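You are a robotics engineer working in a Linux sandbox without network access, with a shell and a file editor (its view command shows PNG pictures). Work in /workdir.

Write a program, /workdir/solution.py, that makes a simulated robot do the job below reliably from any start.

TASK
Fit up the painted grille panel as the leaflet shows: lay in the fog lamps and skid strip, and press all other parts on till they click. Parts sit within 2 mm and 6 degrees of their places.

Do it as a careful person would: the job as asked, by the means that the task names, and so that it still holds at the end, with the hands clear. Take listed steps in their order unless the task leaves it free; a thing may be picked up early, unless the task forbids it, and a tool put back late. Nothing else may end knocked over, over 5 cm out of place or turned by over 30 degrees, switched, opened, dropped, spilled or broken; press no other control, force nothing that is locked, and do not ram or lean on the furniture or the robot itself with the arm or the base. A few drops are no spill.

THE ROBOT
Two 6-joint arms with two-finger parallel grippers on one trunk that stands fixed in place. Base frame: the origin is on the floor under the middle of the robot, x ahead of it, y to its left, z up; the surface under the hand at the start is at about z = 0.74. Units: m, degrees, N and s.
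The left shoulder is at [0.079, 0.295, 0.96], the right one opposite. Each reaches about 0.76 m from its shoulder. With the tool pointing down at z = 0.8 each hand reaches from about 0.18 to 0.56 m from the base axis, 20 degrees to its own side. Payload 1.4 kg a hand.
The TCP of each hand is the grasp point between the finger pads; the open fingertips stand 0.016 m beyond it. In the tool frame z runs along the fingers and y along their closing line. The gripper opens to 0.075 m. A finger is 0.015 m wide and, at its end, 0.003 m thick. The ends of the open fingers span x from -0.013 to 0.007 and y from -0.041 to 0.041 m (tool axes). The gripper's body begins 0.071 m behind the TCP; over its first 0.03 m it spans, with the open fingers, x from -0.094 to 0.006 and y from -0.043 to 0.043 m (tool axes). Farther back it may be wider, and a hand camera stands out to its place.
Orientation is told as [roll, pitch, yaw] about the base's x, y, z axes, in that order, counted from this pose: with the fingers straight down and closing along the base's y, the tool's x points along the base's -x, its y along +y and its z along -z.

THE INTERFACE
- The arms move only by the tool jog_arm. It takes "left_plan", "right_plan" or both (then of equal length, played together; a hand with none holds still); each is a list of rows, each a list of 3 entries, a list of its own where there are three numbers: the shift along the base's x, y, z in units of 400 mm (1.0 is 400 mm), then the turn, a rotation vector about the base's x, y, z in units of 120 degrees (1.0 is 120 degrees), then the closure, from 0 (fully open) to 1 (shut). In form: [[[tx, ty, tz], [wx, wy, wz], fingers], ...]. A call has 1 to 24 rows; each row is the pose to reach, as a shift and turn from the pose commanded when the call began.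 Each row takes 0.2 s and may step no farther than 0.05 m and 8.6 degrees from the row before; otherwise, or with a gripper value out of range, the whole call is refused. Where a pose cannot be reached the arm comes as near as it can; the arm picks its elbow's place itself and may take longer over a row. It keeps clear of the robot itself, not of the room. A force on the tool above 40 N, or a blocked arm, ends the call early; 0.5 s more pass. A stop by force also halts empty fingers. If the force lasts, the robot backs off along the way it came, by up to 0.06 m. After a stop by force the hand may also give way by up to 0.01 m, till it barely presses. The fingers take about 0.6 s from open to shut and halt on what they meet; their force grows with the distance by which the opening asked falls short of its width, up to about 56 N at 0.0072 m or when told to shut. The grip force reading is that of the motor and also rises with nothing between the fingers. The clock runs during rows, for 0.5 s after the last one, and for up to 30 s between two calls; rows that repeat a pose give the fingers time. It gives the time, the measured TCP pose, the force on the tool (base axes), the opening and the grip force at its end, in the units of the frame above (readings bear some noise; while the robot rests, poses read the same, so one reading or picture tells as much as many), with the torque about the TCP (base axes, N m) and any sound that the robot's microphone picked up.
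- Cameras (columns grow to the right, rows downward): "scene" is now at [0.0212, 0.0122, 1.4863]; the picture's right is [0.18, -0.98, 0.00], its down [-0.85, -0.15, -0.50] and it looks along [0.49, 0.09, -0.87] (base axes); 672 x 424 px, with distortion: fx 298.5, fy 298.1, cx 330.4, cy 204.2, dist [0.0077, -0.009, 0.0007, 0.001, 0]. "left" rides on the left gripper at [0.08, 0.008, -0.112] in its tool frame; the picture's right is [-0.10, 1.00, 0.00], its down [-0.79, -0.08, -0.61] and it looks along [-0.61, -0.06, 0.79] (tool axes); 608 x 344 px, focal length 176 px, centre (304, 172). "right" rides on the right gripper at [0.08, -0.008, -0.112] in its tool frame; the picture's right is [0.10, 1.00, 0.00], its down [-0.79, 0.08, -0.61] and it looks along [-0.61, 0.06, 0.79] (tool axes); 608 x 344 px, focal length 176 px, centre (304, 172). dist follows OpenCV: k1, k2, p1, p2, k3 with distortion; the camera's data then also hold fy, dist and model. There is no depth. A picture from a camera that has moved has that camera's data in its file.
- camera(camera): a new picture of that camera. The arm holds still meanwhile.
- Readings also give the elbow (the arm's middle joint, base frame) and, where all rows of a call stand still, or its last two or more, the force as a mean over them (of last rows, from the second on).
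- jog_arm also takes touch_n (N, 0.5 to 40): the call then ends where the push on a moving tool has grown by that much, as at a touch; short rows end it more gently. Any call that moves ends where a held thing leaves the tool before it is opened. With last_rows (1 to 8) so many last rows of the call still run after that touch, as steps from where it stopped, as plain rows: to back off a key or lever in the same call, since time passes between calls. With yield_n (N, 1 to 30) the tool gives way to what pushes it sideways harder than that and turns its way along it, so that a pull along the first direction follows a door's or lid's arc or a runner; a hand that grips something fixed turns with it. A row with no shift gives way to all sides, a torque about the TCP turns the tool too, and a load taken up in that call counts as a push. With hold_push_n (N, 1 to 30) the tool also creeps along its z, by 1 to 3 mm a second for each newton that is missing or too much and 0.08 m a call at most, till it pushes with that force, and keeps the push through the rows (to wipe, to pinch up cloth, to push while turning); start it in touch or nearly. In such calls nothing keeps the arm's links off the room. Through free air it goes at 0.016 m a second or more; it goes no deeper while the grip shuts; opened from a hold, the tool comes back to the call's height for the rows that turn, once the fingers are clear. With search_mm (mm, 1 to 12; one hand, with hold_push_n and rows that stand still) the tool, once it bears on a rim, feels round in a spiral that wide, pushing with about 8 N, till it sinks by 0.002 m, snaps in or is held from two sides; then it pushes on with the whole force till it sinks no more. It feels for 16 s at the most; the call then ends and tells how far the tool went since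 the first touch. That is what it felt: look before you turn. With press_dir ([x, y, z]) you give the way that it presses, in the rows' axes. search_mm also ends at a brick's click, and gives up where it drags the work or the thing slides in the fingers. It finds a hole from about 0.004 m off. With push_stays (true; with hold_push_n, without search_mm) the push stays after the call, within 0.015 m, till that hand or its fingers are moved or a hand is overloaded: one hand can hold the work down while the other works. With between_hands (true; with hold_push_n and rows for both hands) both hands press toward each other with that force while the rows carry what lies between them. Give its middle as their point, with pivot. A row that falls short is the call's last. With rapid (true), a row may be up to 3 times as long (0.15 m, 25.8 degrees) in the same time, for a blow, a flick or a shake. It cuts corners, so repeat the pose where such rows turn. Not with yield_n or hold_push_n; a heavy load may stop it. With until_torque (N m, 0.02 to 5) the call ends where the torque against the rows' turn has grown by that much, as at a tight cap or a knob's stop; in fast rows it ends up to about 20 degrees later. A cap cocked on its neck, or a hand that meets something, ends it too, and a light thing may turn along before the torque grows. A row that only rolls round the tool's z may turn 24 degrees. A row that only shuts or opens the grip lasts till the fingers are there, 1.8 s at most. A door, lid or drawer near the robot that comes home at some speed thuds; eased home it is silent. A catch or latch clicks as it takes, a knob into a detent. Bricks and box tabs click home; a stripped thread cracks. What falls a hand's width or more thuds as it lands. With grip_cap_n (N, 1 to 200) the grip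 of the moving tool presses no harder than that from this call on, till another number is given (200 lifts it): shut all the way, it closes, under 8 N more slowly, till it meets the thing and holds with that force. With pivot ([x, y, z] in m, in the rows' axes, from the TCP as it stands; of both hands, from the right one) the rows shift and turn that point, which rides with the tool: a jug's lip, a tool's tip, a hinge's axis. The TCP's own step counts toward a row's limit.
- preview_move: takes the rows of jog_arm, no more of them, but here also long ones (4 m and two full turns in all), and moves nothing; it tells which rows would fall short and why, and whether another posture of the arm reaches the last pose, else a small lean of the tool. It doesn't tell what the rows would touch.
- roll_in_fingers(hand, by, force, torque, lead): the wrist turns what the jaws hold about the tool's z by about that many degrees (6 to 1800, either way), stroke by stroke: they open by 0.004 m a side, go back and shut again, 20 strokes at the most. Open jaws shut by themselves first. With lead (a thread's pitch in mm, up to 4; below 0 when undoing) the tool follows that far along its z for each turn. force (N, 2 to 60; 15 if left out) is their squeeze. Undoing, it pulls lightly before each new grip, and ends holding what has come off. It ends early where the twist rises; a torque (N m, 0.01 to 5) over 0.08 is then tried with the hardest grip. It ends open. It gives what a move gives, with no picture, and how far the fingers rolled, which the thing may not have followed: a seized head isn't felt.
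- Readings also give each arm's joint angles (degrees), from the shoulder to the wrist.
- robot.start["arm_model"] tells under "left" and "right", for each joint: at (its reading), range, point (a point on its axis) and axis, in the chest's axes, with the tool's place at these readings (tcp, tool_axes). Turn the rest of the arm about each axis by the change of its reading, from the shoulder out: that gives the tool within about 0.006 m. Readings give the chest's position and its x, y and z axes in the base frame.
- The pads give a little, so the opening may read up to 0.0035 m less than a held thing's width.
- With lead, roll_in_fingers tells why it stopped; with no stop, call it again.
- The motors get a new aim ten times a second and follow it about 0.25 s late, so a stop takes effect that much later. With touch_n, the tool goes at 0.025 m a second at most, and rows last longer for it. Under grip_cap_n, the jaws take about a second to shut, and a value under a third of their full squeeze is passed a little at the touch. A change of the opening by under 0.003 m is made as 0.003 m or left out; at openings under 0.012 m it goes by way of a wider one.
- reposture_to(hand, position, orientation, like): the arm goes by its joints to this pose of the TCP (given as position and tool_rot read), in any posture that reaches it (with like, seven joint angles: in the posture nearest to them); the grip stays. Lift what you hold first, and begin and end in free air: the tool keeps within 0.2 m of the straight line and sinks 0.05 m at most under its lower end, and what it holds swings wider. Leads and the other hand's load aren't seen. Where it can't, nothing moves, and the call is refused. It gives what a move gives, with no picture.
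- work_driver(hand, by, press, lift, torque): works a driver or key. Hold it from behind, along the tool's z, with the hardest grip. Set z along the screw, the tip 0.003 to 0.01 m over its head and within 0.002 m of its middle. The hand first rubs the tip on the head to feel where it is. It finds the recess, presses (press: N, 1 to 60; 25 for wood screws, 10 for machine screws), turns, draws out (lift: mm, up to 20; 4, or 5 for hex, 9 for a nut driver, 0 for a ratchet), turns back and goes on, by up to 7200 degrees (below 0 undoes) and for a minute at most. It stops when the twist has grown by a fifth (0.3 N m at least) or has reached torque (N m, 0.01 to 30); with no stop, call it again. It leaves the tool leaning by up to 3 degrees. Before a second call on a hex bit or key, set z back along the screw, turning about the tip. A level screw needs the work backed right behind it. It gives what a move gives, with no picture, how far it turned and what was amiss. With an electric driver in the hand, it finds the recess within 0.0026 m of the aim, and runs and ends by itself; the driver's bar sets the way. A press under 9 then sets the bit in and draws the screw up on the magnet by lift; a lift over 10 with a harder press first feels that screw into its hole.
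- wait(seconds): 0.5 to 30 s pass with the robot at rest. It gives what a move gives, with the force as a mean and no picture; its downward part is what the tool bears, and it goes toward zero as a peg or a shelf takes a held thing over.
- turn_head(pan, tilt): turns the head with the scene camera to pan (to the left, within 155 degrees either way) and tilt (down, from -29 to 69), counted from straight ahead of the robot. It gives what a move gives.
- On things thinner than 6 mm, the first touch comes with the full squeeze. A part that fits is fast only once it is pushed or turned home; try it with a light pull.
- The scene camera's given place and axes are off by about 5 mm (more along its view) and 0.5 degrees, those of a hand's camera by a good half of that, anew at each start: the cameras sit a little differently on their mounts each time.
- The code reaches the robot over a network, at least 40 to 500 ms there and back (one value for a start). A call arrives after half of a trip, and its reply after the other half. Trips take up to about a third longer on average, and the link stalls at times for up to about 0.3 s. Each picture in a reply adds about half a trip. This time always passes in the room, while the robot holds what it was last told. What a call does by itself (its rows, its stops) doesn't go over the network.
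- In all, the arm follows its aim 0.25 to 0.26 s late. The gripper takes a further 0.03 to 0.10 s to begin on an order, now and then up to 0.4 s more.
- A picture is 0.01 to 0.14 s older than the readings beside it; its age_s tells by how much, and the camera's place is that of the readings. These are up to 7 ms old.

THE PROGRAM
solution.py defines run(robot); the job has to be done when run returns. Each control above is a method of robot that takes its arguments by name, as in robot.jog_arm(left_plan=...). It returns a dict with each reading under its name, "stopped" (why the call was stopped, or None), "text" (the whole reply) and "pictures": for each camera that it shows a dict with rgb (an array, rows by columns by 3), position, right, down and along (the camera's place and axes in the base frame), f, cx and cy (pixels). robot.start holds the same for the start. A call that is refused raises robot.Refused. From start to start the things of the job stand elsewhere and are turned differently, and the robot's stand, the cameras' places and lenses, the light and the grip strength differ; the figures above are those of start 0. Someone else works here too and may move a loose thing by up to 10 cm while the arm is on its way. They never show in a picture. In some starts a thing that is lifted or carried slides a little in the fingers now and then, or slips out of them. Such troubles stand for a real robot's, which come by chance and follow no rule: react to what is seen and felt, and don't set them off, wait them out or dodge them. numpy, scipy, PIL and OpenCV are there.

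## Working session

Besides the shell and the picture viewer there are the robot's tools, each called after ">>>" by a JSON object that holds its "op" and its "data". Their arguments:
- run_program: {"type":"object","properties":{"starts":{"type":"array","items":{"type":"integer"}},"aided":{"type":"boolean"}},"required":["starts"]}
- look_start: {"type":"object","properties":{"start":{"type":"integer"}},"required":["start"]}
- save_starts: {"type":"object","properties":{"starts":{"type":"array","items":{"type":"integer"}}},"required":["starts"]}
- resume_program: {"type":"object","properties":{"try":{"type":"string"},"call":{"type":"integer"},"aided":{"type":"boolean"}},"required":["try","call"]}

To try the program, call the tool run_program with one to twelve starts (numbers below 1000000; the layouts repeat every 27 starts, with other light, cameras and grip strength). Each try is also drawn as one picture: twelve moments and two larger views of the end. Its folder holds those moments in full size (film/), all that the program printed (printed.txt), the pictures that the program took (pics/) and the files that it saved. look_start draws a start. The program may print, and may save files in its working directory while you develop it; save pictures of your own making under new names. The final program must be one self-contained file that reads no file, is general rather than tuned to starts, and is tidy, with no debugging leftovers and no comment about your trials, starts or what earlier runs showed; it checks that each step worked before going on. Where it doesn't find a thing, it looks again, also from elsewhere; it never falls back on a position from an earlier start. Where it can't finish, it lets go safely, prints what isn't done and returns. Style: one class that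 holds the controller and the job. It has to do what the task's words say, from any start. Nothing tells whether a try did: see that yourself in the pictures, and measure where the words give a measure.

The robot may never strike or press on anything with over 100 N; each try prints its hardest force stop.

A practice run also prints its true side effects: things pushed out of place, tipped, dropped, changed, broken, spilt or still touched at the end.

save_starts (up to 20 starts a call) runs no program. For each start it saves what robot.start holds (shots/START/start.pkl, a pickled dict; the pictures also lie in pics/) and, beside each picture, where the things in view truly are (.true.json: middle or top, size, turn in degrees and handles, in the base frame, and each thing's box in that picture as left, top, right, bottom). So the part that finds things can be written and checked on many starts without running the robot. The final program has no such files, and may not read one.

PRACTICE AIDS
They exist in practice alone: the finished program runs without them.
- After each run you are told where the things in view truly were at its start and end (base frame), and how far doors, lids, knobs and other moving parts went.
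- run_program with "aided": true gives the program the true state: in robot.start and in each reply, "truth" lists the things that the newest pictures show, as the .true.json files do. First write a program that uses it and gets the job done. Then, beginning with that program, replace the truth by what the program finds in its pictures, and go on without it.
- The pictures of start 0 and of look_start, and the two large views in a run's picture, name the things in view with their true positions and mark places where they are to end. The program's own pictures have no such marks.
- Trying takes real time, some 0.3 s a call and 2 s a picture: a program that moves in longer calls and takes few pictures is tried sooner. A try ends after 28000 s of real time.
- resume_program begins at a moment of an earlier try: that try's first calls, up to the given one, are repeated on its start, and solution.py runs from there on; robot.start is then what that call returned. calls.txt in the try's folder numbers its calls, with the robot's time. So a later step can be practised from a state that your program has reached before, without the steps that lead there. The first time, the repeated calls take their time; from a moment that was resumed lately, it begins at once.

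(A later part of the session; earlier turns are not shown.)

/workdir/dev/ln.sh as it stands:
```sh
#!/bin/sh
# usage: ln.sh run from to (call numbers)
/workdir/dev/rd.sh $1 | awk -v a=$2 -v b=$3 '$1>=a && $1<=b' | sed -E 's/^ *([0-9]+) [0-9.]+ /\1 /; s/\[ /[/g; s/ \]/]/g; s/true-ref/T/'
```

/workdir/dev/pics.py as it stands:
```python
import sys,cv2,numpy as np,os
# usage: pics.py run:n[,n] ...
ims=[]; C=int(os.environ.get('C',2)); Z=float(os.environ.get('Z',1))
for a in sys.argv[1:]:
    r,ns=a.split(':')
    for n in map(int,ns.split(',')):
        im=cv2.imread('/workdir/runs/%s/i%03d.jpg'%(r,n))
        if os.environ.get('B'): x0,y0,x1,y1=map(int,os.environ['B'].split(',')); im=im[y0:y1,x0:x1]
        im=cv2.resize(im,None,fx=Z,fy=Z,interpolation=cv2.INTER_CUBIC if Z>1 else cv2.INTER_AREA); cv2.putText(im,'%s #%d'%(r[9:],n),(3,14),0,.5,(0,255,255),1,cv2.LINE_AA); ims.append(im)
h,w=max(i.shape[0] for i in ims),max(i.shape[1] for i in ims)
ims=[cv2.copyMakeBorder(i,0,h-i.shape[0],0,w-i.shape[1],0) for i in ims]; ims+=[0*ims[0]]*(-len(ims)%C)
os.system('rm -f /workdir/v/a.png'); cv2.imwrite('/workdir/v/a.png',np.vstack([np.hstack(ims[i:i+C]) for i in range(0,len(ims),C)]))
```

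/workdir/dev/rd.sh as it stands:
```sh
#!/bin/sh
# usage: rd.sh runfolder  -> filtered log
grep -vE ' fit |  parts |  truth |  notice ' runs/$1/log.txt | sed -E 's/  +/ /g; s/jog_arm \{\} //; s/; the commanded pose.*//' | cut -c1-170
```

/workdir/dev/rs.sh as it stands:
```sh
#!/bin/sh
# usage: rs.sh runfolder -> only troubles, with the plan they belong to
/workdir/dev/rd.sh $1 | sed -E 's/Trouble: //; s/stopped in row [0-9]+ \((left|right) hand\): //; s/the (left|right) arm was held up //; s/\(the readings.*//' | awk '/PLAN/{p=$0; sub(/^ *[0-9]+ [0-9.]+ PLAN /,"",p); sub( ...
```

>>> {"op": "run_program", "data": {"starts": [1120,1121,1122,1124,1125,1127,1128,1130,1129,1118,1131,1112], "aided": true}}

```text
start 1120: the program ran to its end; ended at 1958 s after 916 calls; force stops 0; side effects: none; picture: runs/036_start1120/film.png
truly, at the start (base frame, m): fog lamp middle [0.481, 0.292, 0.758], turned -177.0 degrees; fog lamp middle [0.67, 0.465, 0.758], turned 7.0 degrees; skid strip middle [0.421, -0.425, 0.746], turned 178.0 degrees; longest chrome slat middle [0.266, 0.289, 0.747], turned 93.0 degrees; long chrome slat middle [0.313, -0.129, 0.747], turned -98.0 degrees; short chrome slat middle [0.269, 0.044, 0.747], turned -100.0 degrees; shortest chrome slat middle [0.343, 0.092, 0.747], turned -70.0 degrees; lamp ring middle [0.643, 0.21, 0.749], turned 6.0 degrees; lamp ring middle [0.479, 0.469, 0.749], turned -46.0 degrees; running lamp middle [0.387, 0.268, 0.749], turned 16.0 degrees; running lamp middle [0.578, 0.316, 0.749], turned 79.0 degrees; parking sensor middle [0.366, -0.238, 0.75], turned -92.0 degrees; parking sensor middle [0.554, -0.512, 0.75], turned 80.0 degrees; radar cover middle [0.61, -0.277, 0.748], turned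 -154.0 degrees; front camera middle [0.494, -0.291, 0.751], turned -12.0 degrees; towing eye cover middle [0.625, -0.406, 0.748], turned -89.0 degrees
truly, at the end (base frame, m): fog lamp middle [0.491, 0.186, 0.776], turned -110.0 degrees; fog lamp middle [0.474, -0.186, 0.776], turned -50.0 degrees; skid strip middle [0.395, 0.004, 0.777], turned -93.0 degrees; longest chrome slat middle [0.554, -0.003, 0.779], turned 87.0 degrees; long chrome slat middle [0.526, -0.002, 0.779], turned -93.0 degrees; short chrome slat middle [0.498, -0.001, 0.779], turned -93.0 degrees; shortest chrome slat middle [0.47, 0.001, 0.779], turned -93.0 degrees; lamp ring middle [0.474, -0.186, 0.783], turned 9.0 degrees; lamp ring middle [0.491, 0.186, 0.783], turned 129.0 degrees; running lamp middle [0.557, 0.185, 0.776], turned 87.0 degrees; running lamp middle [0.54, -0.191, 0.776], turned -93.0 degrees; parking sensor middle [0.441, -0.122, 0.772], turned 177.0 degrees; parking sensor middle [0.452, 0.126, 0.772], turned -174.0 degrees; radar cover middle [0.435, 0.062, 0.775], turned -93.0 degrees; front camera middle [0.433, 0.002, 0.775], turned 87.0 degrees; towing eye cover middle [0.43, -0.058, 0.775], turned -112.0 degrees

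start 1121: the program ran to its end; ended at 1865 s after 930 calls; force stops 0; side effects: none; picture: runs/036_start1121/film.png
truly, at the start (base frame, m): fog lamp middle [0.443, 0.326, 0.758], turned 138.0 degrees; fog lamp middle [0.551, 0.454, 0.758], turned -140.0 degrees; skid strip middle [0.631, -0.465, 0.746], turned 161.0 degrees; longest chrome slat middle [0.295, 0.138, 0.747], turned -79.0 degrees; long chrome slat middle [0.25, 0.101, 0.747], turned -84.0 degrees; short chrome slat middle [0.332, -0.158, 0.747], turned -102.0 degrees; shortest chrome slat middle [0.343, 0.225, 0.747], turned 84.0 degrees; lamp ring middle [0.434, 0.489, 0.749], turned -122.0 degrees; lamp ring middle [0.342, 0.401, 0.749], turned -131.0 degrees; running lamp middle [0.595, 0.352, 0.749], turned 0.0 degrees; running lamp middle [0.237, 0.371, 0.749], turned -98.0 degrees; parking sensor middle [0.622, -0.302, 0.75], turned 60.0 degrees; parking sensor middle [0.378, -0.478, 0.75], turned -41.0 degrees; radar cover middle [0.47, -0.288, 0.748], turned 145.0 degrees; front camera middle [0.704, -0.202, 0.751], turned -66.0 degrees; towing eye cover middle [0.656, -0.102, 0.748], turned 175.0 degrees
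truly, at the end (base frame, m): fog lamp middle [0.479, 0.195, 0.776], turned 88.0 degrees; fog lamp middle [0.514, -0.176, 0.776], turned 109.0 degrees; skid strip middle [0.409, 0.001, 0.777], turned -84.0 degrees; longest chrome slat middle [0.568, 0.016, 0.779], turned -84.0 degrees; long chrome slat middle [0.54, 0.014, 0.779], turned -84.0 degrees; short chrome slat middle [0.512, 0.011, 0.779], turned -84.0 degrees; shortest chrome slat middle [0.484, 0.008, 0.779], turned -85.0 degrees; lamp ring middle [0.514, -0.176, 0.783], turned -157.0 degrees; lamp ring middle [0.479, 0.194, 0.783], turned 98.0 degrees; running lamp middle [0.544, 0.203, 0.776], turned -84.0 degrees; running lamp middle [0.58, -0.171, 0.776], turned 96.0 degrees; parking sensor middle [0.449, 0.129, 0.772], turned 73.0 degrees; parking sensor middle [0.472, -0.118, 0.772], turned 103.0 degrees; radar cover middle [0.441, 0.064, 0.775], turned 96.0 degrees; front camera middle [0.447, 0.005, 0.775], turned 96.0 degrees; towing eye cover middle [0.452, -0.055, 0.775], turned 175.0 degrees

start 1122: the program ran to its end; ended at 1959 s after 907 calls; force stops 0; side effects: none; picture: runs/036_start1122/film.png
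truly, at the start (base frame, m): fog lamp middle [0.48, 0.266, 0.758], turned 5.0 degrees; fog lamp middle [0.558, 0.471, 0.758], turned 21.0 degrees; skid strip middle [0.421, -0.467, 0.746], turned 3.0 degrees; longest chrome slat middle [0.216, 0.063, 0.747], turned 103.0 degrees; long chrome slat middle [0.331, -0.133, 0.747], turned -94.0 degrees; short chrome slat middle [0.276, -0.211, 0.747], turned 101.0 degrees; shortest chrome slat middle [0.291, 0.147, 0.747], turned -73.0 degrees; lamp ring middle [0.561, 0.365, 0.749], turned -132.0 degrees; lamp ring middle [0.599, 0.147, 0.749], turned -143.0 degrees; running lamp middle [0.327, 0.289, 0.749], turned -39.0 degrees; running lamp middle [0.233, 0.314, 0.749], turned 43.0 degrees; parking sensor middle [0.642, -0.077, 0.75], turned -99.0 degrees; parking sensor middle [0.517, -0.527, 0.75], turned -59.0 degrees; radar cover middle [0.452, -0.32, 0.748], turned -34.0 degrees; front camera middle [0.381, -0.28, 0.751], turned -117.0 degrees; towing eye cover middle [0.68, -0.329, 0.748], turned 170.0 degrees
truly, at the end (base frame, m): fog lamp middle [0.445, 0.157, 0.776], turned 140.0 degrees; fog lamp middle [0.465, -0.215, 0.776], turned 3.0 degrees; skid strip middle [0.367, -0.034, 0.777], turned 93.0 degrees; longest chrome slat middle [0.527, -0.025, 0.779], turned 93.0 degrees; long chrome slat middle [0.499, -0.027, 0.779], turned -87.0 degrees; short chrome slat middle [0.471, -0.028, 0.779], turned 93.0 degrees; shortest chrome slat middle [0.443, -0.03, 0.779], turned -87.0 degrees; lamp ring middle [0.445, 0.157, 0.783], turned 0.0 degrees; lamp ring middle [0.466, -0.215, 0.783], turned -179.0 degrees; running lamp middle [0.51, 0.162, 0.776], turned -87.0 degrees; running lamp middle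 [0.532, -0.213, 0.776], turned -87.0 degrees; parking sensor middle [0.412, 0.093, 0.772], turned -55.0 degrees; parking sensor middle [0.426, -0.155, 0.772], turned 106.0 degrees; radar cover middle [0.402, 0.028, 0.775], turned 93.0 degrees; front camera middle [0.405, -0.032, 0.775], turned 93.0 degrees; towing eye cover middle [0.409, -0.092, 0.775], turned -148.0 degrees

start 1124: the program ran to its end; ended at 2129 s after 947 calls; force stops 0; side effects: none; picture: runs/036_start1124/film.png
truly, at the start (base frame, m): fog lamp middle [0.328, 0.555, 0.758], turned 84.0 degrees; fog lamp middle [0.593, 0.334, 0.758], turned -137.0 degrees; skid strip middle [0.49, -0.37, 0.746], turned -174.0 degrees; longest chrome slat middle [0.298, 0.151, 0.747], turned -89.0 degrees; long chrome slat middle [0.34, 0.021, 0.747], turned -85.0 degrees; short chrome slat middle [0.262, -0.117, 0.747], turned -92.0 degrees; shortest chrome slat middle [0.357, 0.306, 0.747], turned -93.0 degrees; lamp ring middle [0.426, 0.369, 0.749], turned -143.0 degrees; lamp ring middle [0.54, 0.534, 0.749], turned 60.0 degrees; running lamp middle [0.364, 0.459, 0.749], turned -139.0 degrees; running lamp middle [0.429, 0.522, 0.749], turned -98.0 degrees; parking sensor middle [0.357, -0.182, 0.75], turned 148.0 degrees; parking sensor middle [0.443, -0.45, 0.75], turned 34.0 degrees; radar cover middle [0.45, -0.291, 0.748], turned 23.0 degrees; front camera middle [0.652, -0.159, 0.751], turned -12.0 degrees; towing eye cover middle [0.604, -0.253, 0.748], turned -176.0 degrees
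truly, at the end (base frame, m): fog lamp middle [0.499, 0.252, 0.776], turned 21.0 degrees; fog lamp middle [0.501, -0.12, 0.776], turned 117.0 degrees; skid strip middle [0.412, 0.065, 0.777], turned -90.0 degrees; longest chrome slat middle [0.572, 0.067, 0.779], turned 90.0 degrees; long chrome slat middle [0.544, 0.066, 0.779], turned 90.0 degrees; short chrome slat middle [0.516, 0.066, 0.779], turned -90.0 degrees; shortest chrome slat middle [0.488, 0.066, 0.779], turned 90.0 degrees; lamp ring middle [0.499, 0.252, 0.783], turned 79.0 degrees; lamp ring middle [0.501, -0.12, 0.783], turned 51.0 degrees; running lamp middle [0.567, -0.121, 0.776], turned -90.0 degrees; running lamp middle [0.565, 0.255, 0.776], turned -90.0 degrees; parking sensor middle [0.465, -0.058, 0.772], turned 72.0 degrees; parking sensor middle [0.464, 0.19, 0.772], turned -164.0 degrees; radar cover middle [0.45, 0.126, 0.775], turned 90.0 degrees; front camera middle [0.45, 0.066, 0.775], turned 90.0 degrees; towing eye cover middle [0.451, 0.006, 0.775], turned 169.0 degrees

start 1125: the program ran to its end; ended at 2112 s after 985 calls; force stops 0; side effects: none; picture: runs/036_start1125/film.png
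truly, at the start (base frame, m): fog lamp middle [0.205, 0.388, 0.758], turned 7.0 degrees; fog lamp middle [0.565, 0.429, 0.758], turned -76.0 degrees; skid strip middle [0.452, -0.364, 0.746], turned 2.0 degrees; longest chrome slat middle [0.204, 0.218, 0.747], turned -85.0 degrees; long chrome slat middle [0.259, -0.089, 0.747], turned -85.0 degrees; short chrome slat middle [0.181, 0.013, 0.747], turned 101.0 degrees; shortest chrome slat middle [0.261, 0.262, 0.747], turned 121.0 degrees; lamp ring middle [0.483, 0.435, 0.749], turned 18.0 degrees; lamp ring middle [0.427, 0.523, 0.749], turned 13.0 degrees; running lamp middle [0.3, 0.398, 0.749], turned -38.0 degrees; running lamp middle [0.265, 0.558, 0.749], turned -112.0 degrees; parking sensor middle [0.461, -0.31, 0.75], turned 106.0 degrees; parking sensor middle [0.279, -0.414, 0.75], turned 2.0 degrees; radar cover middle [0.623, -0.205, 0.748], turned -134.0 degrees; front camera middle [0.2, -0.141, 0.751], turned 110.0 degrees; towing eye cover middle [0.489, -0.184, 0.748], turned 80.0 degrees
truly, at the end (base frame, m): fog lamp middle [0.443, -0.087, 0.776], turned -146.0 degrees; fog lamp middle [0.408, 0.283, 0.776], turned -8.0 degrees; skid strip middle [0.338, 0.09, 0.777], turned 95.0 degrees; longest chrome slat middle [0.497, 0.105, 0.779], turned -85.0 degrees; long chrome slat middle [0.469, 0.102, 0.779], turned -85.0 degrees; short chrome slat middle [0.442, 0.1, 0.779], turned 95.0 degrees; shortest chrome slat middle [0.414, 0.097, 0.779], turned 96.0 degrees; lamp ring middle [0.408, 0.283, 0.783], turned 85.0 degrees; lamp ring middle [0.443, -0.087, 0.783], turned 96.0 degrees; running lamp middle [0.474, 0.292, 0.776], turned -85.0 degrees; running lamp middle [0.509, -0.083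, 0.776], turned 95.0 degrees; parking sensor middle [0.378, 0.218, 0.772], turned 123.0 degrees; parking sensor middle [0.401, -0.029, 0.772], turned -79.0 degrees; radar cover middle [0.37, 0.153, 0.775], turned -85.0 degrees; front camera middle [0.376, 0.094, 0.775], turned 95.0 degrees; towing eye cover middle [0.381, 0.034, 0.775], turned -58.0 degrees

start 1127: the program ran to its end; ended at 1836 s after 908 calls; force stops 0; side effects: none; picture: runs/036_start1127/film.png
truly, at the start (base frame, m): fog lamp middle [0.577, 0.399, 0.758], turned 17.0 degrees; fog lamp middle [0.696, 0.29, 0.758], turned 137.0 degrees; skid strip middle [0.624, -0.194, 0.746], turned -104.0 degrees; longest chrome slat middle [0.312, 0.16, 0.747], turned -92.0 degrees; long chrome slat middle [0.332, -0.12, 0.747], turned -93.0 degrees; short chrome slat middle [0.291, -0.119, 0.747], turned -97.0 degrees; shortest chrome slat middle [0.384, 0.216, 0.747], turned -80.0 degrees; lamp ring middle [0.386, 0.482, 0.749], turned -65.0 degrees; lamp ring middle [0.581, 0.266, 0.749], turned -108.0 degrees; running lamp middle [0.379, 0.084, 0.749], turned -175.0 degrees; running lamp middle [0.423, 0.365, 0.749], turned 108.0 degrees; parking sensor middle [0.422, -0.275, 0.75], turned 23.0 degrees; parking sensor middle [0.505, -0.299, 0.75], turned 152.0 degrees; radar cover middle [0.49, -0.402, 0.748], turned 69.0 degrees; front camera middle [0.327, -0.434, 0.751], turned 79.0 degrees; towing eye cover middle [0.58, -0.405, 0.748], turned 61.0 degrees
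truly, at the end (base frame, m): fog lamp middle [0.535, 0.182, 0.776], turned -170.0 degrees; fog lamp middle [0.493, -0.188, 0.776], turned 79.0 degrees; skid strip middle [0.427, 0.007, 0.777], turned -97.0 degrees; longest chrome slat middle [0.586, -0.012, 0.779], turned -97.0 degrees; long chrome slat middle [0.558, -0.008, 0.779], turned -97.0 degrees; short chrome slat middle [0.53, -0.005, 0.779], turned -97.0 degrees; shortest chrome slat middle [0.503, -0.002, 0.779], turned -97.0 degrees; lamp ring middle [0.536, 0.181, 0.783], turned -100.0 degrees; lamp ring middle [0.493, -0.188, 0.783], turned -118.0 degrees; running lamp middle [0.559, -0.198, 0.776], turned -97.0 degrees; running lamp middle [0.601, 0.176, 0.776], turned 83.0 degrees; parking sensor middle [0.493, 0.124, 0.772], turned -7.0 degrees; parking sensor middle [0.465, -0.122, 0.772], turned 7.0 degrees; radar cover middle [0.472, 0.062, 0.775], turned 83.0 degrees; front camera middle [0.465, 0.002, 0.775], turned 83.0 degrees; towing eye cover middle [0.458, -0.057, 0.775], turned 83.0 degrees

start 1128: the program ran to its end; ended at 2062 s after 982 calls; force stops 0; side effects: none; picture: runs/036_start1128/film.png
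truly, at the start (base frame, m): fog lamp middle [0.523, 0.491, 0.758], turned -163.0 degrees; fog lamp middle [0.586, 0.306, 0.758], turned 121.0 degrees; skid strip middle [0.503, -0.423, 0.746], turned -170.0 degrees; longest chrome slat middle [0.265, 0.175, 0.747], turned -82.0 degrees; long chrome slat middle [0.36, -0.095, 0.747], turned -90.0 degrees; short chrome slat middle [0.231, 0.102, 0.747], turned -88.0 degrees; shortest chrome slat middle [0.326, 0.114, 0.747], turned -84.0 degrees; lamp ring middle [0.607, 0.404, 0.749], turned -91.0 degrees; lamp ring middle [0.364, 0.496, 0.749], turned 35.0 degrees; running lamp middle [0.264, 0.343, 0.749], turned -143.0 degrees; running lamp middle [0.423, 0.397, 0.749], turned -95.0 degrees; parking sensor middle [0.596, 0.145, 0.75], turned 77.0 degrees; parking sensor middle [0.689, -0.169, 0.75], turned 36.0 degrees; radar cover middle [0.311, -0.207, 0.748], turned 77.0 degrees; front camera middle [0.633, -0.008, 0.751], turned -158.0 degrees; towing eye cover middle [0.612, -0.065, 0.748], turned 42.0 degrees
truly, at the end (base frame, m): fog lamp middle [0.448, 0.245, 0.776], turned 109.0 degrees; fog lamp middle [0.49, -0.125, 0.776], turned 82.0 degrees; skid strip middle [0.381, 0.05, 0.777], turned -84.0 degrees; longest chrome slat middle [0.54, 0.068, 0.779], turned -84.0 degrees; long chrome slat middle [0.513, 0.065, 0.779], turned -84.0 degrees; short chrome slat middle [0.485, 0.062, 0.779], turned -84.0 degrees; shortest chrome slat middle [0.457, 0.058, 0.779], turned -84.0 degrees; lamp ring middle [0.49, -0.125, 0.783], turned -88.0 degrees; lamp ring middle [0.448, 0.245, 0.783], turned -44.0 degrees; running lamp middle [0.556, -0.12, 0.776], turned 96.0 degrees; running lamp middle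 [0.513, 0.254, 0.776], turned -84.0 degrees; parking sensor middle [0.419, 0.179, 0.772], turned -168.0 degrees; parking sensor middle [0.447, -0.067, 0.772], turned 66.0 degrees; radar cover middle [0.413, 0.114, 0.775], turned 96.0 degrees; front camera middle [0.419, 0.054, 0.775], turned 96.0 degrees; towing eye cover middle [0.426, -0.005, 0.775], turned 70.0 degrees

start 1130: the program ran to its end; ended at 1924 s after 956 calls; force stops 0; side effects: none; picture: runs/036_start1130/film.png
truly, at the start (base frame, m): fog lamp middle [0.662, 0.241, 0.758], turned 6.0 degrees; fog lamp middle [0.649, 0.079, 0.758], turned -46.0 degrees; skid strip middle [0.546, -0.439, 0.746], turned 0.0 degrees; longest chrome slat middle [0.271, 0.142, 0.747], turned -95.0 degrees; long chrome slat middle [0.506, -0.222, 0.747], turned 176.0 degrees; short chrome slat middle [0.284, -0.102, 0.747], turned -93.0 degrees; shortest chrome slat middle [0.336, 0.182, 0.747], turned 65.0 degrees; lamp ring middle [0.548, 0.33, 0.749], turned -98.0 degrees; lamp ring middle [0.531, 0.479, 0.749], turned 153.0 degrees; running lamp middle [0.607, 0.419, 0.749], turned 101.0 degrees; running lamp middle [0.359, 0.362, 0.749], turned -48.0 degrees; parking sensor middle [0.367, -0.108, 0.75], turned -148.0 degrees; parking sensor middle [0.647, -0.168, 0.75], turned 12.0 degrees; radar cover middle [0.592, -0.289, 0.748], turned 37.0 degrees; towing eye cover middle [0.347, -0.171, 0.748], turned 36.0 degrees; push rivet middle [0.251, -0.111, 0.746], turned 173.0 degrees
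truly, at the end (base frame, m): fog lamp middle [0.509, 0.212, 0.776], turned -45.0 degrees; fog lamp middle [0.49, -0.159, 0.776], turned -71.0 degrees; skid strip middle [0.412, 0.031, 0.777], turned 87.0 degrees; longest chrome slat middle [0.572, 0.022, 0.779], turned -93.0 degrees; long chrome slat middle [0.544, 0.024, 0.779], turned -93.0 degrees; short chrome slat middle [0.516, 0.025, 0.779], turned -93.0 degrees; shortest chrome slat middle [0.488, 0.027, 0.779], turned 87.0 degrees; lamp ring middle [0.51, 0.212, 0.783], turned 108.0 degrees; lamp ring middle [0.49, -0.159, 0.783], turned 112.0 degrees; running lamp middle [0.556, -0.165, 0.776], turned -93.0 degrees; running lamp middle [0.576, 0.211, 0.776], turned -93.0 degrees; parking sensor middle [0.471, 0.152, 0.772], turned 171.0 degrees; parking sensor middle [0.457, -0.096, 0.772], turned -50.0 degrees; radar cover middle [0.453, 0.089, 0.775], turned 87.0 degrees; front camera middle [0.45, 0.029, 0.775], turned 87.0 degrees; towing eye cover middle [0.447, -0.031, 0.775], turned -143.0 degrees

start 1129: the program ran to its end; ended at 2439 s after 1258 calls; force stops 0; side effects: none; picture: runs/036_start1129/film.png
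truly, at the start (base frame, m): fog lamp middle [0.619, 0.261, 0.758], turned -122.0 degrees; fog lamp middle [0.735, 0.225, 0.758], turned 125.0 degrees; skid strip middle [0.673, -0.553, 0.746], turned -8.0 degrees; longest chrome slat middle [0.368, 0.023, 0.747], turned -92.0 degrees; long chrome slat middle [0.462, -0.066, 0.747], turned 93.0 degrees; short chrome slat middle [0.379, -0.233, 0.747], turned -88.0 degrees; shortest chrome slat middle [0.419, -0.092, 0.747], turned 97.0 degrees; lamp ring middle [0.759, 0.115, 0.749], turned -134.0 degrees; lamp ring middle [0.704, 0.359, 0.749], turned -141.0 degrees; running lamp middle [0.465, 0.259, 0.749], turned -176.0 degrees; running lamp middle [0.414, 0.191, 0.749], turned -113.0 degrees; parking sensor middle [0.615, -0.424, 0.75], turned -18.0 degrees; parking sensor middle [0.418, -0.258, 0.75], turned -92.0 degrees; radar cover middle [0.384, -0.527, 0.748], turned 94.0 degrees; front camera middle [0.539, -0.424, 0.751], turned 180.0 degrees; towing eye cover middle [0.34, -0.281, 0.748], turned 103.0 degrees
truly, at the end (base frame, m): fog lamp middle [0.579, 0.099, 0.776], turned -141.0 degrees; fog lamp middle [0.589, -0.273, 0.776], turned 130.0 degrees; skid strip middle [0.496, -0.09, 0.777], turned 91.0 degrees; longest chrome slat middle [0.656, -0.085, 0.779], turned -88.0 degrees; long chrome slat middle [0.628, -0.086, 0.779], turned 92.0 degrees; short chrome slat middle [0.6, -0.087, 0.779], turned 92.0 degrees; shortest chrome slat middle [0.572, -0.087, 0.779], turned -88.0 degrees; lamp ring middle [0.579, 0.099, 0.783], turned 157.0 degrees; lamp ring middle [0.589, -0.273, 0.783], turned -117.0 degrees; running lamp middle [0.655, -0.273, 0.776], turned 92.0 degrees; running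 lamp middle [0.645, 0.103, 0.776], turned -88.0 degrees; parking sensor middle [0.545, 0.036, 0.772], turned 57.0 degrees; parking sensor middle [0.551, -0.212, 0.772], turned -19.0 degrees; radar cover middle [0.532, -0.028, 0.775], turned 92.0 degrees; front camera middle [0.534, -0.088, 0.775], turned 92.0 degrees; towing eye cover middle [0.536, -0.148, 0.775], turned -35.0 degrees

start 1118: the program ran to its end; ended at 2058 s after 909 calls; force stops 0; side effects: none; picture: runs/036_start1118/film.png
truly, at the start (base frame, m): fog lamp middle [0.676, 0.255, 0.758], turned -93.0 degrees; fog lamp middle [0.596, 0.466, 0.758], turned -154.0 degrees; skid strip middle [0.53, -0.316, 0.746], turned 2.0 degrees; longest chrome slat middle [0.37, 0.331, 0.747], turned -93.0 degrees; long chrome slat middle [0.353, 0.079, 0.747], turned -87.0 degrees; short chrome slat middle [0.297, 0.039, 0.747], turned -95.0 degrees; shortest chrome slat middle [0.306, 0.3, 0.747], turned -112.0 degrees; lamp ring middle [0.571, 0.599, 0.749], turned 104.0 degrees; lamp ring middle [0.359, 0.639, 0.749], turned -117.0 degrees; running lamp middle [0.474, 0.593, 0.749], turned -19.0 degrees; running lamp middle [0.525, 0.488, 0.749], turned -70.0 degrees; parking sensor middle [0.656, 0.13, 0.75], turned -70.0 degrees; parking sensor middle [0.545, -0.07, 0.75], turned -49.0 degrees; radar cover middle [0.276, -0.278, 0.748], turned -170.0 degrees; front camera middle [0.695, 0.001, 0.751], turned 133.0 degrees; towing eye cover middle [0.439, -0.094, 0.748], turned -144.0 degrees
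truly, at the end (base frame, m): fog lamp middle [0.519, -0.005, 0.776], turned -101.0 degrees; fog lamp middle [0.525, 0.367, 0.776], turned 173.0 degrees; skid strip middle [0.434, 0.183, 0.777], turned 89.0 degrees; longest chrome slat middle [0.594, 0.18, 0.779], turned -91.0 degrees; long chrome slat middle [0.566, 0.181, 0.779], turned 89.0 degrees; short chrome slat middle [0.538, 0.181, 0.779], turned 89.0 degrees; shortest chrome slat middle [0.51, 0.181, 0.779], turned 89.0 degrees; lamp ring middle [0.52, -0.005, 0.783], turned 62.0 degrees; lamp ring middle [0.525, 0.367, 0.783], turned -104.0 degrees; running lamp middle [0.586, -0.008, 0.776], turned -91.0 degrees; running lamp middle [0.591, 0.368, 0.776], turned -91.0 degrees; parking sensor middle [0.488, 0.306, 0.772], turned -73.0 degrees; parking sensor middle [0.484, 0.058, 0.772], turned -107.0 degrees; radar cover middle [0.473, 0.242, 0.775], turned -91.0 degrees; front camera middle [0.472, 0.182, 0.775], turned 89.0 degrees; towing eye cover middle [0.471, 0.122, 0.775], turned -106.0 degrees

start 1131: the program ran to its end; ended at 2461 s after 1249 calls; force stops 0; side effects: none; picture: runs/036_start1131/film.png
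truly, at the start (base frame, m): fog lamp middle [0.454, 0.4, 0.758], turned 30.0 degrees; fog lamp middle [0.335, 0.614, 0.758], turned -147.0 degrees; skid strip middle [0.486, -0.322, 0.746], turned -86.0 degrees; longest chrome slat middle [0.263, 0.254, 0.747], turned -91.0 degrees; long chrome slat middle [0.384, 0.057, 0.747], turned -92.0 degrees; short chrome slat middle [0.324, 0.001, 0.747], turned -90.0 degrees; shortest chrome slat middle [0.363, 0.262, 0.747], turned -74.0 degrees; lamp ring middle [0.305, 0.52, 0.749], turned -142.0 degrees; lamp ring middle [0.689, 0.35, 0.749], turned 8.0 degrees; running lamp middle [0.311, 0.427, 0.749], turned -51.0 degrees; running lamp middle [0.62, 0.539, 0.749], turned -123.0 degrees; parking sensor middle [0.633, 0.049, 0.75], turned -141.0 degrees; parking sensor middle [0.744, -0.225, 0.75], turned -9.0 degrees; radar cover middle [0.283, -0.09, 0.748], turned 79.0 degrees; front camera middle [0.535, -0.204, 0.751], turned -46.0 degrees; towing eye cover middle [0.654, -0.154, 0.748], turned -86.0 degrees
truly, at the end (base frame, m): fog lamp middle [0.483, 0.323, 0.776], turned -96.0 degrees; fog lamp middle [0.527, -0.047, 0.776], turned 42.0 degrees; skid strip middle [0.418, 0.127, 0.777], turned 97.0 degrees; longest chrome slat middle [0.577, 0.146, 0.779], turned -83.0 degrees; long chrome slat middle [0.549, 0.143, 0.779], turned 97.0 degrees; short chrome slat middle [0.521, 0.14, 0.779], turned -83.0 degrees; shortest chrome slat middle [0.493, 0.136, 0.779], turned -83.0 degrees; lamp ring middle [0.483, 0.323, 0.783], turned 137.0 degrees; lamp ring middle [0.527, -0.047, 0.783], turned -34.0 degrees; running lamp middle [0.549, 0.332, 0.776], turned -83.0 degrees; running lamp middle [0.593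, -0.041, 0.776], turned 97.0 degrees; parking sensor middle [0.455, 0.257, 0.772], turned -143.0 degrees; parking sensor middle [0.484, 0.01, 0.772], turned -30.0 degrees; radar cover middle [0.448, 0.192, 0.775], turned 97.0 degrees; front camera middle [0.455, 0.132, 0.775], turned 97.0 degrees; towing eye cover middle [0.462, 0.072, 0.775], turned -107.0 degrees

start 1112: the program ran to its end; ended at 2443 s after 1124 calls; force stops 0; side effects: none; picture: runs/036_start1112/film.png
truly, at the start (base frame, m): fog lamp middle [0.457, 0.374, 0.758], turned -24.0 degrees; fog lamp middle [0.695, 0.438, 0.758], turned -128.0 degrees; skid strip middle [0.492, -0.457, 0.746], turned 1.0 degrees; longest chrome slat middle [0.344, 0.116, 0.747], turned -84.0 degrees; long chrome slat middle [0.301, -0.002, 0.747], turned -88.0 degrees; short chrome slat middle [0.414, -0.089, 0.747], turned 79.0 degrees; shortest chrome slat middle [0.411, 0.121, 0.747], turned -79.0 degrees; lamp ring middle [0.443, 0.259, 0.749], turned 27.0 degrees; lamp ring middle [0.631, 0.249, 0.749], turned -113.0 degrees; running lamp middle [0.382, 0.435, 0.749], turned 115.0 degrees; running lamp middle [0.364, 0.322, 0.749], turned -80.0 degrees; parking sensor middle [0.334, -0.22, 0.75], turned 55.0 degrees; parking sensor middle [0.605, -0.407, 0.75], turned 126.0 degrees; radar cover middle [0.398, -0.255, 0.748], turned 125.0 degrees; front camera middle [0.531, -0.276, 0.751], turned -59.0 degrees; towing eye cover middle [0.737, -0.281, 0.748], turned 17.0 degrees
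truly, at the end (base frame, m): fog lamp middle [0.542, 0.165, 0.776], turned -45.0 degrees; fog lamp middle [0.547, -0.207, 0.776], turned -75.0 degrees; skid strip middle [0.457, -0.022, 0.777], turned 91.0 degrees; longest chrome slat middle [0.617, -0.02, 0.779], turned -89.0 degrees; long chrome slat middle [0.589, -0.02, 0.779], turned -89.0 degrees; short chrome slat middle [0.561, -0.021, 0.779], turned -89.0 degrees; shortest chrome slat middle [0.533, -0.021, 0.779], turned -89.0 degrees; lamp ring middle [0.542, 0.165, 0.783], turned 33.0 degrees; lamp ring middle [0.548, -0.207, 0.783], turned 171.0 degrees; running lamp middle [0.614, -0.208, 0.776], turned -89.0 degrees; running lamp middle [0.608, 0.168, 0.776], turned -89.0 degrees; parking sensor middle [0.511, -0.145, 0.772], turned 131.0 degrees; parking sensor middle [0.507, 0.103, 0.772], turned -129.0 degrees; radar cover middle [0.494, 0.039, 0.775], turned 91.0 degrees; front camera middle [0.495, -0.021, 0.775], turned 91.0 degrees; towing eye cover middle [0.496, -0.081, 0.775], turned 79.0 degrees
```

```bash
cd /workdir; for r in runs/036_*; do echo "== $r"; dev/rs.sh ${r#runs/} | cut -c1-190; grep -h STRIPHOME $r/log.txt | cut -c1-70; done
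```

```text
== runs/036_start1112
 179 424.8 the long chrome slat isn't home. <press s3> s3 right cost 37 at [307.5 -12. ] [ 0 -36 92] -> [-10 -36 97] w12 seat #39
 262 595.9 the short chrome slat isn't where it was seen. <sight #70> s2 right cost 52 at [ 421.5 -103.5] [ 0 0 80] -> [ 0 0 96] w12 STOP [ 386.4 -105.1] #69
 455 1020.7 (the held thing left the tool <picked #114> fog right cost 0 at [384. 19.5] [ 0 0 138] -> [ 0 0 121] w48 seat #111
1124 2442.4 END fitted 20 clicks 17 fails 3 real 2069 cpu 140
 937 2044.9 STRIPHOME True [-0.5  0.  -0.2 -0.  -0.  -0.2] true-ref [-
== runs/036_start1118
 102 298.3 the longest chrome slat isn't where it was seen. <sight #24> s4 left cost 19 at [375. 327.] [ 0 12 87] -> [-4 12 88] w12 seat #23
 909 2057.0 END fitted 20 clicks 17 fails 1 real 1620 cpu 104
 720 1616.6 STRIPHOME True [ 0.2 -1.1  0.8  0.   0.  -0.1] true-ref [-
== runs/036_start1120
 916 1957.2 END fitted 20 clicks 17 fails 0 real 1636 cpu 110
 739 1600.2 STRIPHOME True [ 1.  -1.1  1.3  0.  -0.  -0.1] true-ref [-
== runs/036_start1121
 930 1864.3 END fitted 20 clicks 17 fails 0 real 1538 cpu 122
 730 1471.1 STRIPHOME True [-0.2 -0.2 -0.1  0.  -0.  -0.4] true-ref [-
== runs/036_start1122
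 907 1958.9 END fitted 20 clicks 17 fails 0 real 1614 cpu 120
 741 1611.0 STRIPHOME True [-0.1 -0.5  0.2 -0.  -0.  -0.2] true-ref [-
== runs/036_start1124
 835 1765.8 the fingers missed the push rivet. <sight #205> rivet right cost 196 at [ 778. -257.6] [ 21 -50 -27] -> [ 0 -46 -5] w21 STOP [ 447.4 -210.8] #203 
 850 1805.0 LOOKROUND push rivet
 882 1925.2 the push rivet is out of reach. <plan> rivet left cost inf at [ 804. -292.4] [105 0 -84] -> [-180 0 91] w16 seat #220 
 894 1960.2 LOOKROUND push rivet
 927 2080.2 no push rivet is in sight. <LOOKROUND push> 
 933 2092.9 neither hand can get there. <SURVEY #234> 
 938 2104.8 the push rivet is out of reach. <plan> rivet left cost inf at [ 806.3 -297.2] [105 0 -70] -> [-180 0 91] w16 seat #236 
 942 2115.3 the push rivet is out of reach. <plan> rivet left cost inf at [ 807.2 -299.2] [105 0 -61] -> [-180 0 91] w16 seat #237 
 944 2121.5 Not done: push rivet <plan> 
 947 2128.6 END fitted 19 clicks 16 fails 11 real 1671 cpu 152
 687 1446.8 STRIPHOME True [ 0.9 -1.3  1.4  0.  -0.  -0.2] true-ref [-
== runs/036_start1125
 46 133.5 LOOKROUND longest chrome slat
 202 493.1 the short chrome slat isn't where it was seen. <sight #51> s2 left cost 0 at [247.5 -64.5] [ 0 0 -87] -> [ 0 0 -85] w12 seat #50
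 985 2111.3 END fitted 20 clicks 17 fails 4 real 1781 cpu 145
 749 1605.1 STRIPHOME True [-0.5 -0.2  0.2  0.   0.  -0.2] true-ref [ 
== runs/036_start1127
 908 1835.7 END fitted 20 clicks 17 fails 0 real 1568 cpu 122
 734 1485.1 STRIPHOME True [ 0.7 -0.2 -0.  -0.  -0.   0.1] true-ref [ 
== runs/036_start1128
 93 259.3 the longest chrome slat isn't where it was seen. <sight #26> s4 left cost 4 at [264. 171.] [ 0 -16 -82] -> [ 0 -16 -84] w12 seat #25
 507 1093.2 the fingers missed the parking sensor. <sight #124> sens left cost 4 at [594. 139.5] [ 0 -20 -12] -> [ 0 -20 51] w22 seat #122
 521 1125.8 the fingers missed the parking sensor. <sight #126> sens left cost 6 at [598.5 139.5] [ 0 12 102] -> [ 0 12 -129] w22 seat #125
 982 2061.5 END fitted 20 clicks 17 fails 6 real 1671 cpu 128
 783 1638.4 STRIPHOME True [-0.7 -0.2 -0.5  0.  -0.  -0.1] true-ref [ 
== runs/036_start1129
 118 306.0 (the held thing left the tool <sight #28> s4 right cost 51 at [366. 21.] [ 0 -20 88] -> [-21 -19 98] w12 seat #26
 208 482.2 the long chrome slat isn't home. <press s3> s3 right cost 39 at [321. 247.5] [ 0 -28 91] -> [-14 -27 97] w12 seat #42
 408 849.2 (the held thing left the tool <picked #95> fog left cost 83 at [735. 219.] [ 0 -48 -4] -> [ 0 -48 -58] w48 STOP [ 417. -131.6] #94
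1258 2439.2 END fitted 20 clicks 17 fails 3 real 2113 cpu 170
1019 1983.0 STRIPHOME True [-2.1 -0.4 -1.1  0.   0.  -0.1] true-ref [ 
== runs/036_start1130
 62 177.1 the fingers missed the front camera. <sight #17> cam right cost 219 at [ 701.4 -160.1] [ 1 -43 -11] -> [ 1 -43 -119] w29 STOP [ 515.8 -486.6] #16
 346 740.2 the lamp ring isn't where it was seen. <sight #82> ring left cost 32 at [531. 483.] [ 0 -40 -50] -> [ 0 -40 -48] w57 seat #81
 956 1924.0 END fitted 20 clicks 17 fails 2 real 1602 cpu 111
 775 1555.4 STRIPHOME True [-0.2 -0.2  0.2 -0.  -0.  -0.3] true-ref [-
== runs/036_start1131
 61 155.8 the fingers missed the parking sensor. <sight #17> sens left cost 113 at [625.5 49.5] [ 0 -42 7] -> [ 0 -42 -104] w21 STOP [339.4 175.5] #16
 857 1707.0 the skid strip isn't home. <sight #199> strip right cost 11 at [ 477. -321.] [ 0 -32 -86] -> [ 0 -32 96] w24 seat #181
 911 1795.8 the skid strip isn't home. <sight #215> strip right cost 41 at [ 474. -321.] [ 0 -32 -86] -> [ 0 -32 96] w24 seat #202
1075 2106.9 the push rivet doesn't go in. <at #259> rivet right cost 15 at [291. 54.7] [ 0 -39 109] -> [ 0 36 156] w16 seat #240 
1249 2460.9 END fitted 20 clicks 17 fails 7 real 2372 cpu 176
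 857 1707.0 STRIPHOME False [ 1.4 -1.3  0.9  0.  -0.  -0.4] true-ref [
 911 1795.8 STRIPHOME False [ 4.4 -2.   2.7 -0.  -0.  -0.3] true-ref [
 964 1883.1 STRIPHOME True [-0.1  0.4  0.3  0.  -0.  -0.2] true-ref [ 
```

```bash
cd /workdir && awk '($1>=838 && $1<=857) || ($1>=897 && $1<=911) || ($1>=955 && $1<=964)' runs/036_start1131/log.txt | sed -E 's/^ *([0-9]+) +[0-9.]+ +/\1 /; s/  +/ /g; s/true-ref/T/' | grep -v " sight " | cut -c1-130; cat dev/crop.py | head -30
```

```text
839 #191 fit panel share 0.71 len 120 surprise 1.9
839 #191 at [18.3 -1.6 2.3 -0. -0.2 -0.2] Fz 2 T [ 5.3 15.3 3. ] yaw 96 tilt 0
843 #192 fit panel share 0.74 len 106 surprise 2.7
843 #192 at [ 2.3 -0.2 1. 0. -0.3 -0. ] Fz 4 T [6.3 0.3 2. ] yaw 97 tilt 1
845 #193 fit panel share 0.67 len 109 surprise 2.9
845 #193 at [ 0.2 2. 6.2 -1. -2.8 0.8] Fz 1 T [ 4.3 -1.7 6. ] yaw 98 tilt 3
847 #194 fit panel share 0.73 len 106 surprise 2.7
847 #194 at [ 1.1 0.3 -0.3 1.7 1.9 -0.2] Fz 4 T [ 6.3 -0.7 -0. ] yaw 97 tilt 1
849 #195 fit panel share 0.61 len 107 surprise 2.1
849 #195 at [ 0.4 0.7 -0.1 1.1 1.8 -0.1] Fz 1 T [ 6.3 -0.7 -0. ] yaw 97 tilt 1
849 inserted strip
852 #196 fit panel share 0.72 len 149 surprise 2.9
854 #197 fit panel share 0.74 len 161 surprise 2.5
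854 #197 fit skid strip share 0.86 len 101 surprise 1.6
855 #198 fit panel share 0.79 len 143 surprise 1.3
857 #199 fit panel share 0.75 len 144 surprise 1.0
857 #199 fit skid strip share 0.95 len 110 surprise 1.6
857 STRIPHOME False [ 1.4 -1.3 0.9 0. -0. -0.4] T [ 6.3 -0.7 -0. ] yaw 97 tilt 0
857 PRINT Trouble: the skid strip isn't home.
897 #208 fit panel share 0.74 len 106 surprise 2.9
897 #208 at [ 0.1 0. -0.4 0.1 -0. 0. ] Fz 5 T [ 6.3 -1.7 -0. ] yaw 97 tilt 0
899 #209 fit panel share 0.72 len 103 surprise 2.9
899 #209 at [ 0. 0.3 0.9 -0.8 -2.9 0.6] Fz 0 T [ 6.3 -1.7 1. ] yaw 97 tilt 1
901 #210 fit panel share 0.74 len 108 surprise 2.1
901 #210 at [ 0.6 -0.1 -0.2 1.7 2.1 -0.3] Fz 3 T [ 6.3 -0.7 -0. ] yaw 97 tilt 1
903 #211 fit panel share 0.75 len 109 surprise 2.0
903 #211 at [ 0.2 0. 0.4 1.7 2.3 -0.3] Fz 0 T [ 6.3 -0.7 1. ] yaw 97 tilt 1
903 inserted strip
906 #212 fit panel share 0.72 len 147 surprise 3.0
908 #213 fit panel share 0.67 len 145 surprise 2.9
908 #213 fit skid strip share 0.89 len 105 surprise 2.4
909 #214 fit panel share 0.72 len 131 surprise 1.4
911 #215 fit panel share 0.69 len 158 surprise 2.1
911 #215 fit skid strip share 0.96 len 112 surprise 3.0
911 STRIPHOME False [ 4.4 -2. 2.7 -0. -0. -0.3] T [ 6.3 -0.7 -0. ] yaw 97 tilt 0
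911 PRINT Trouble: the skid strip isn't home.
955 #226 fit panel share 0.67 len 99 surprise 3.6
955 #226 at [-0. 2.7 7.6 -0.7 -3.1 1.2] Fz 1 T [ 4.3 -1.7 8. ] yaw 98 tilt 3
957 #227 fit panel share 0.71 len 96 surprise 3.7
957 #227 at [ 1.6 -0.3 -0.6 2.1 1.2 -0. ] Fz 6 T [ 6.3 -0.7 -0. ] yaw 97 tilt 2
959 #228 fit panel share 0.71 len 99 surprise 2.4
959 #228 at [ 1. 0. -0.2 2.4 1.2 0.1] Fz 2 T [ 6.3 -0.7 -0. ] yaw 97 tilt 2
959 inserted strip
962 #229 fit panel share 0.67 len 139 surprise 1.4
964 #230 fit panel share 0.64 len 138 surprise 1.3
964 #230 fit skid strip share 0.88 len 99 surprise 0.9
964 STRIPHOME True [-0.1 0.4 0.3 0. -0. -0.2] T [ 6.3 -0.7 -0. ] yaw 97 tilt 0
__name__='x'; exec(open('/workdir/dev/notice.py').read())
ims=[]
for a in sys.argv[1:]:
    r,ns,xy=a.split(':'); R=Rec(r); c=np.array([*map(float,xy.split(',')),.748])
    for n in map(int,ns.split(',')):
        e=next(r for r in R.R if r['what']=='notice' and r['n']==n); p=R.pic(n); p.pose=e['pose']
        q=apply(inverse(p.pose),c); u,v=project(p,q); h=float(os.environ.get('H',.03))/q[2]*np.mean(p.focal)
        ims.append(label(draw(p,[],(u-h,v-h,int(u-h)+int(2*h),int(v-h)+int(2*h)),size=200),'%s #%d'%(r[9:],n)))
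save('a',grid(ims,5))
```

```bash
cd /workdir && grep -E "notice|PLAN rivet" runs/036_start1124/log.txt | grep -oE "^ *[0-9]+|#[0-9]+ |rivet(/[0-9]+)?\(0\.[678][^)]*\)[wp][-0-9.]+|PLAN rivet.*" | tr '\n' ' ' | sed -E 's/ +[0-9]+ +#/ #/g' | sed -E 's/(#[0-9]+ +)+(#[0-9]+)/\2/g' | cut -c1-1500; echo; dev/ln.sh 036_start1124 805 850 | cut -c1-160
```

```text
 #134  rivet(0.77,-0.25)w1.3 rivet(0.88,-0.30)p-0.2 #159  rivet(0.77,-0.25)w1.1 #172   689 PLAN rivet right cost 17 at [ 369.4 -108. ] [  0 -39  94] -> [  0  36 151] w16 seat #181   726 PLAN rivet right cost 36 at [ 453.6 -195.3] [  0 -27 -35] -> [  0  48 166] w16 seat #190   767 PLAN rivet right cost 50 at [ 502.3 -182.2] [  0   3 -38] -> [ 0  3 95] w16 STOP [336.3   9.3] #194   788 PLAN rivet left cost 14 at [336.1   6. ] [  0 -39 -90] -> [   0   36 -164] w16 seat #203  rivet(0.77,-0.25)w1.1 rivet(0.79,-0.31)p-0.1  827 PLAN rivet right cost 196 at [ 778.  -257.6] [ 21 -50 -27] -> [  0 -46  -5] w21 STOP [ 447.4 -210.8] #208  rivet(0.82,-0.29)w0.2 #219  rivet(0.81,-0.29)p0.2 #220  rivet(0.82,-0.29)w0.3  882 PLAN rivet left cost inf at [ 804.  -292.4] [105   0 -84] -> [-180    0   91] w16 seat #222  rivet(0.82,-0.29)w0.2 #234  rivet(0.82,-0.29)w0.2 rivet(0.80,-0.30)w-0.4 #235  rivet(0.82,-0.29)w0.1 #236  rivet(0.82,-0.29)w0.4  938 PLAN rivet left cost inf at [ 806.3 -297.2] [105   0 -70] -> [-180    0   91] w16 seat #237  rivet(0.82,-0.29)w0.3 rivet(0.82,-0.30)w-0.4  942 PLAN rivet left cost inf at [ 807.2 -299.2] [105   0 -61] -> [-180    0   91] w16 seat #237  

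808 #200 at [0.3 -0.5 7.3 -0.1 -1.1 -0.3] Fz 0 
810 #201 at [-0.3 -0.1 4.5 -0.2 -0.5 -0.3] Fz 3 
810 inserted rivet
820 F [0.6, -1.7, 19.6] w 0.0 heard: snap
821 press rivet left L0/0 [11, 20, 6] ok
827 PLAN rivet right cost 196 at [778. -257.6] [21 -50 -27] -> [0 -46 -5] w21 STOP [447.4 -210.8] #203 
830 sight #204 [22.3 0.5 15.5 -2.5 0.8 -2.1] 
832 felt 0.5 True
833 sight #205 [2.3 2.1 -3.8 -0.4 0.6 -0.5] 
835 PRINT Trouble: the fingers missed the push rivet.
847 SURVEY #208 {} extra 1 block 1
850 LOOKROUND push rivet
```

```bash
cd /workdir && for r in 036_start1124 030_start1016 027_start206; do [ -d runs/$r ] && grep -m1 "  parts" runs/$r/log.txt | grep -oE "(rivet|cam)(/[0-9]+)?\([^)]*\)[wp][-0-9.]+" | tr '\n' ' '; echo; done; grep -E "notice" runs/036_start1124/log.txt | grep -E "rivet" | sed -E 's/ (fog|ring|run|sens|tow|radar|strip|s[1-4]|cam)(\/[0-9]+)?\([^)]*\)[wp]-?[0-9.]+//g' | head -12 | cut -c1-170; grep PLAN runs/036_start1124/log.txt | head -3 | cut -c1-120; Z=2.2 C=2 B=380,80,672,250 python3 dev/pics.py 036_start1124:1,208; cp v/a.png v/b.png; Z=1.05 C=2 python3 dev/pics.py 036_start1124:204,205; python3 -c "
import cv2,numpy as np
a,b=cv2.imread('v/a.png'),cv2.imread('v/b.png'); w=min(a.shape[1],b.shape[1]); cv2.imwrite('v/a.png',np.vstack([b[:,:w],a[:,:w]]))"
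```

```text
cam(0.66,-0.16)w0.9 rivet(0.51,-0.19)p0.8 rivet(0.44,-0.19)w0.9 rivet(0.37,-0.12)w0.8 
rivet(0.77,-0.26)w1.0 cam(0.66,-0.16)w1.0 rivet(0.51,-0.19)p0.8 rivet(0.44,-0.19)w0.7 rivet(0.37,-0.12)w0.8 

   5   14.6   notice #1 rivet(0.51,-0.19)p0.8 rivet(0.44,-0.19)w0.9 rivet(0.37,-0.12)w0.8 | extra 
  43  127.5   notice #16 rivet(0.37,-0.12)w1.2 | extra 
  81  209.7   notice #25 rivet(0.37,-0.12)w1.3 rivet(0.36,-0.38)p0.4 | extra 
 118  281.3   notice #34 rivet(0.44,-0.19)w1.1 rivet(0.37,-0.12)w1.1 | extra 
 216  476.5   notice #60 | extra rivet(0.57,0.30)p-0.2
 420  895.9   notice #107 rivet(0.37,-0.12)w1.3 | extra 
 496 1067.5   notice #125 rivet(0.51,-0.19)p0.8 | extra 
 533 1136.7   notice #134 rivet(0.77,-0.25)w1.3 | extra rivet(0.88,-0.30)p-0.2
 609 1293.4   notice #150 rivet(0.44,-0.19)w0.6 | extra 
 651 1387.8   notice #159 rivet(0.77,-0.25)w1.1 rivet(0.44,-0.19)w0.8 | extra 
 689 1453.4   notice #172 rivet(0.44,-0.19)w1.1 rivet(0.37,-0.12)w1.3 | extra 
 726 1522.8   notice #181 rivet(0.44,-0.19)w1.2 | extra 
  43  127.5 PLAN s4 left cost 15 at [303. 150.] [  0  24 -89] -> [ 0 24 91] w12 seat #16 true-ref [-5.  1.  0.] yaw -89 
  81  209.7 PLAN s3 left cost 5 at [346.5  18. ] [  0  12 -85] -> [ 0 12 91] w12 seat #25 true-ref [-6.5  3.   0. ] yaw 
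 118  281.3 PLAN s2 left cost 2 at [ 267.  -118.5] [  0 -12 -92] -> [  0 -12 -89] w12 seat #34 true-ref [-5.   1.5  0. ]
```

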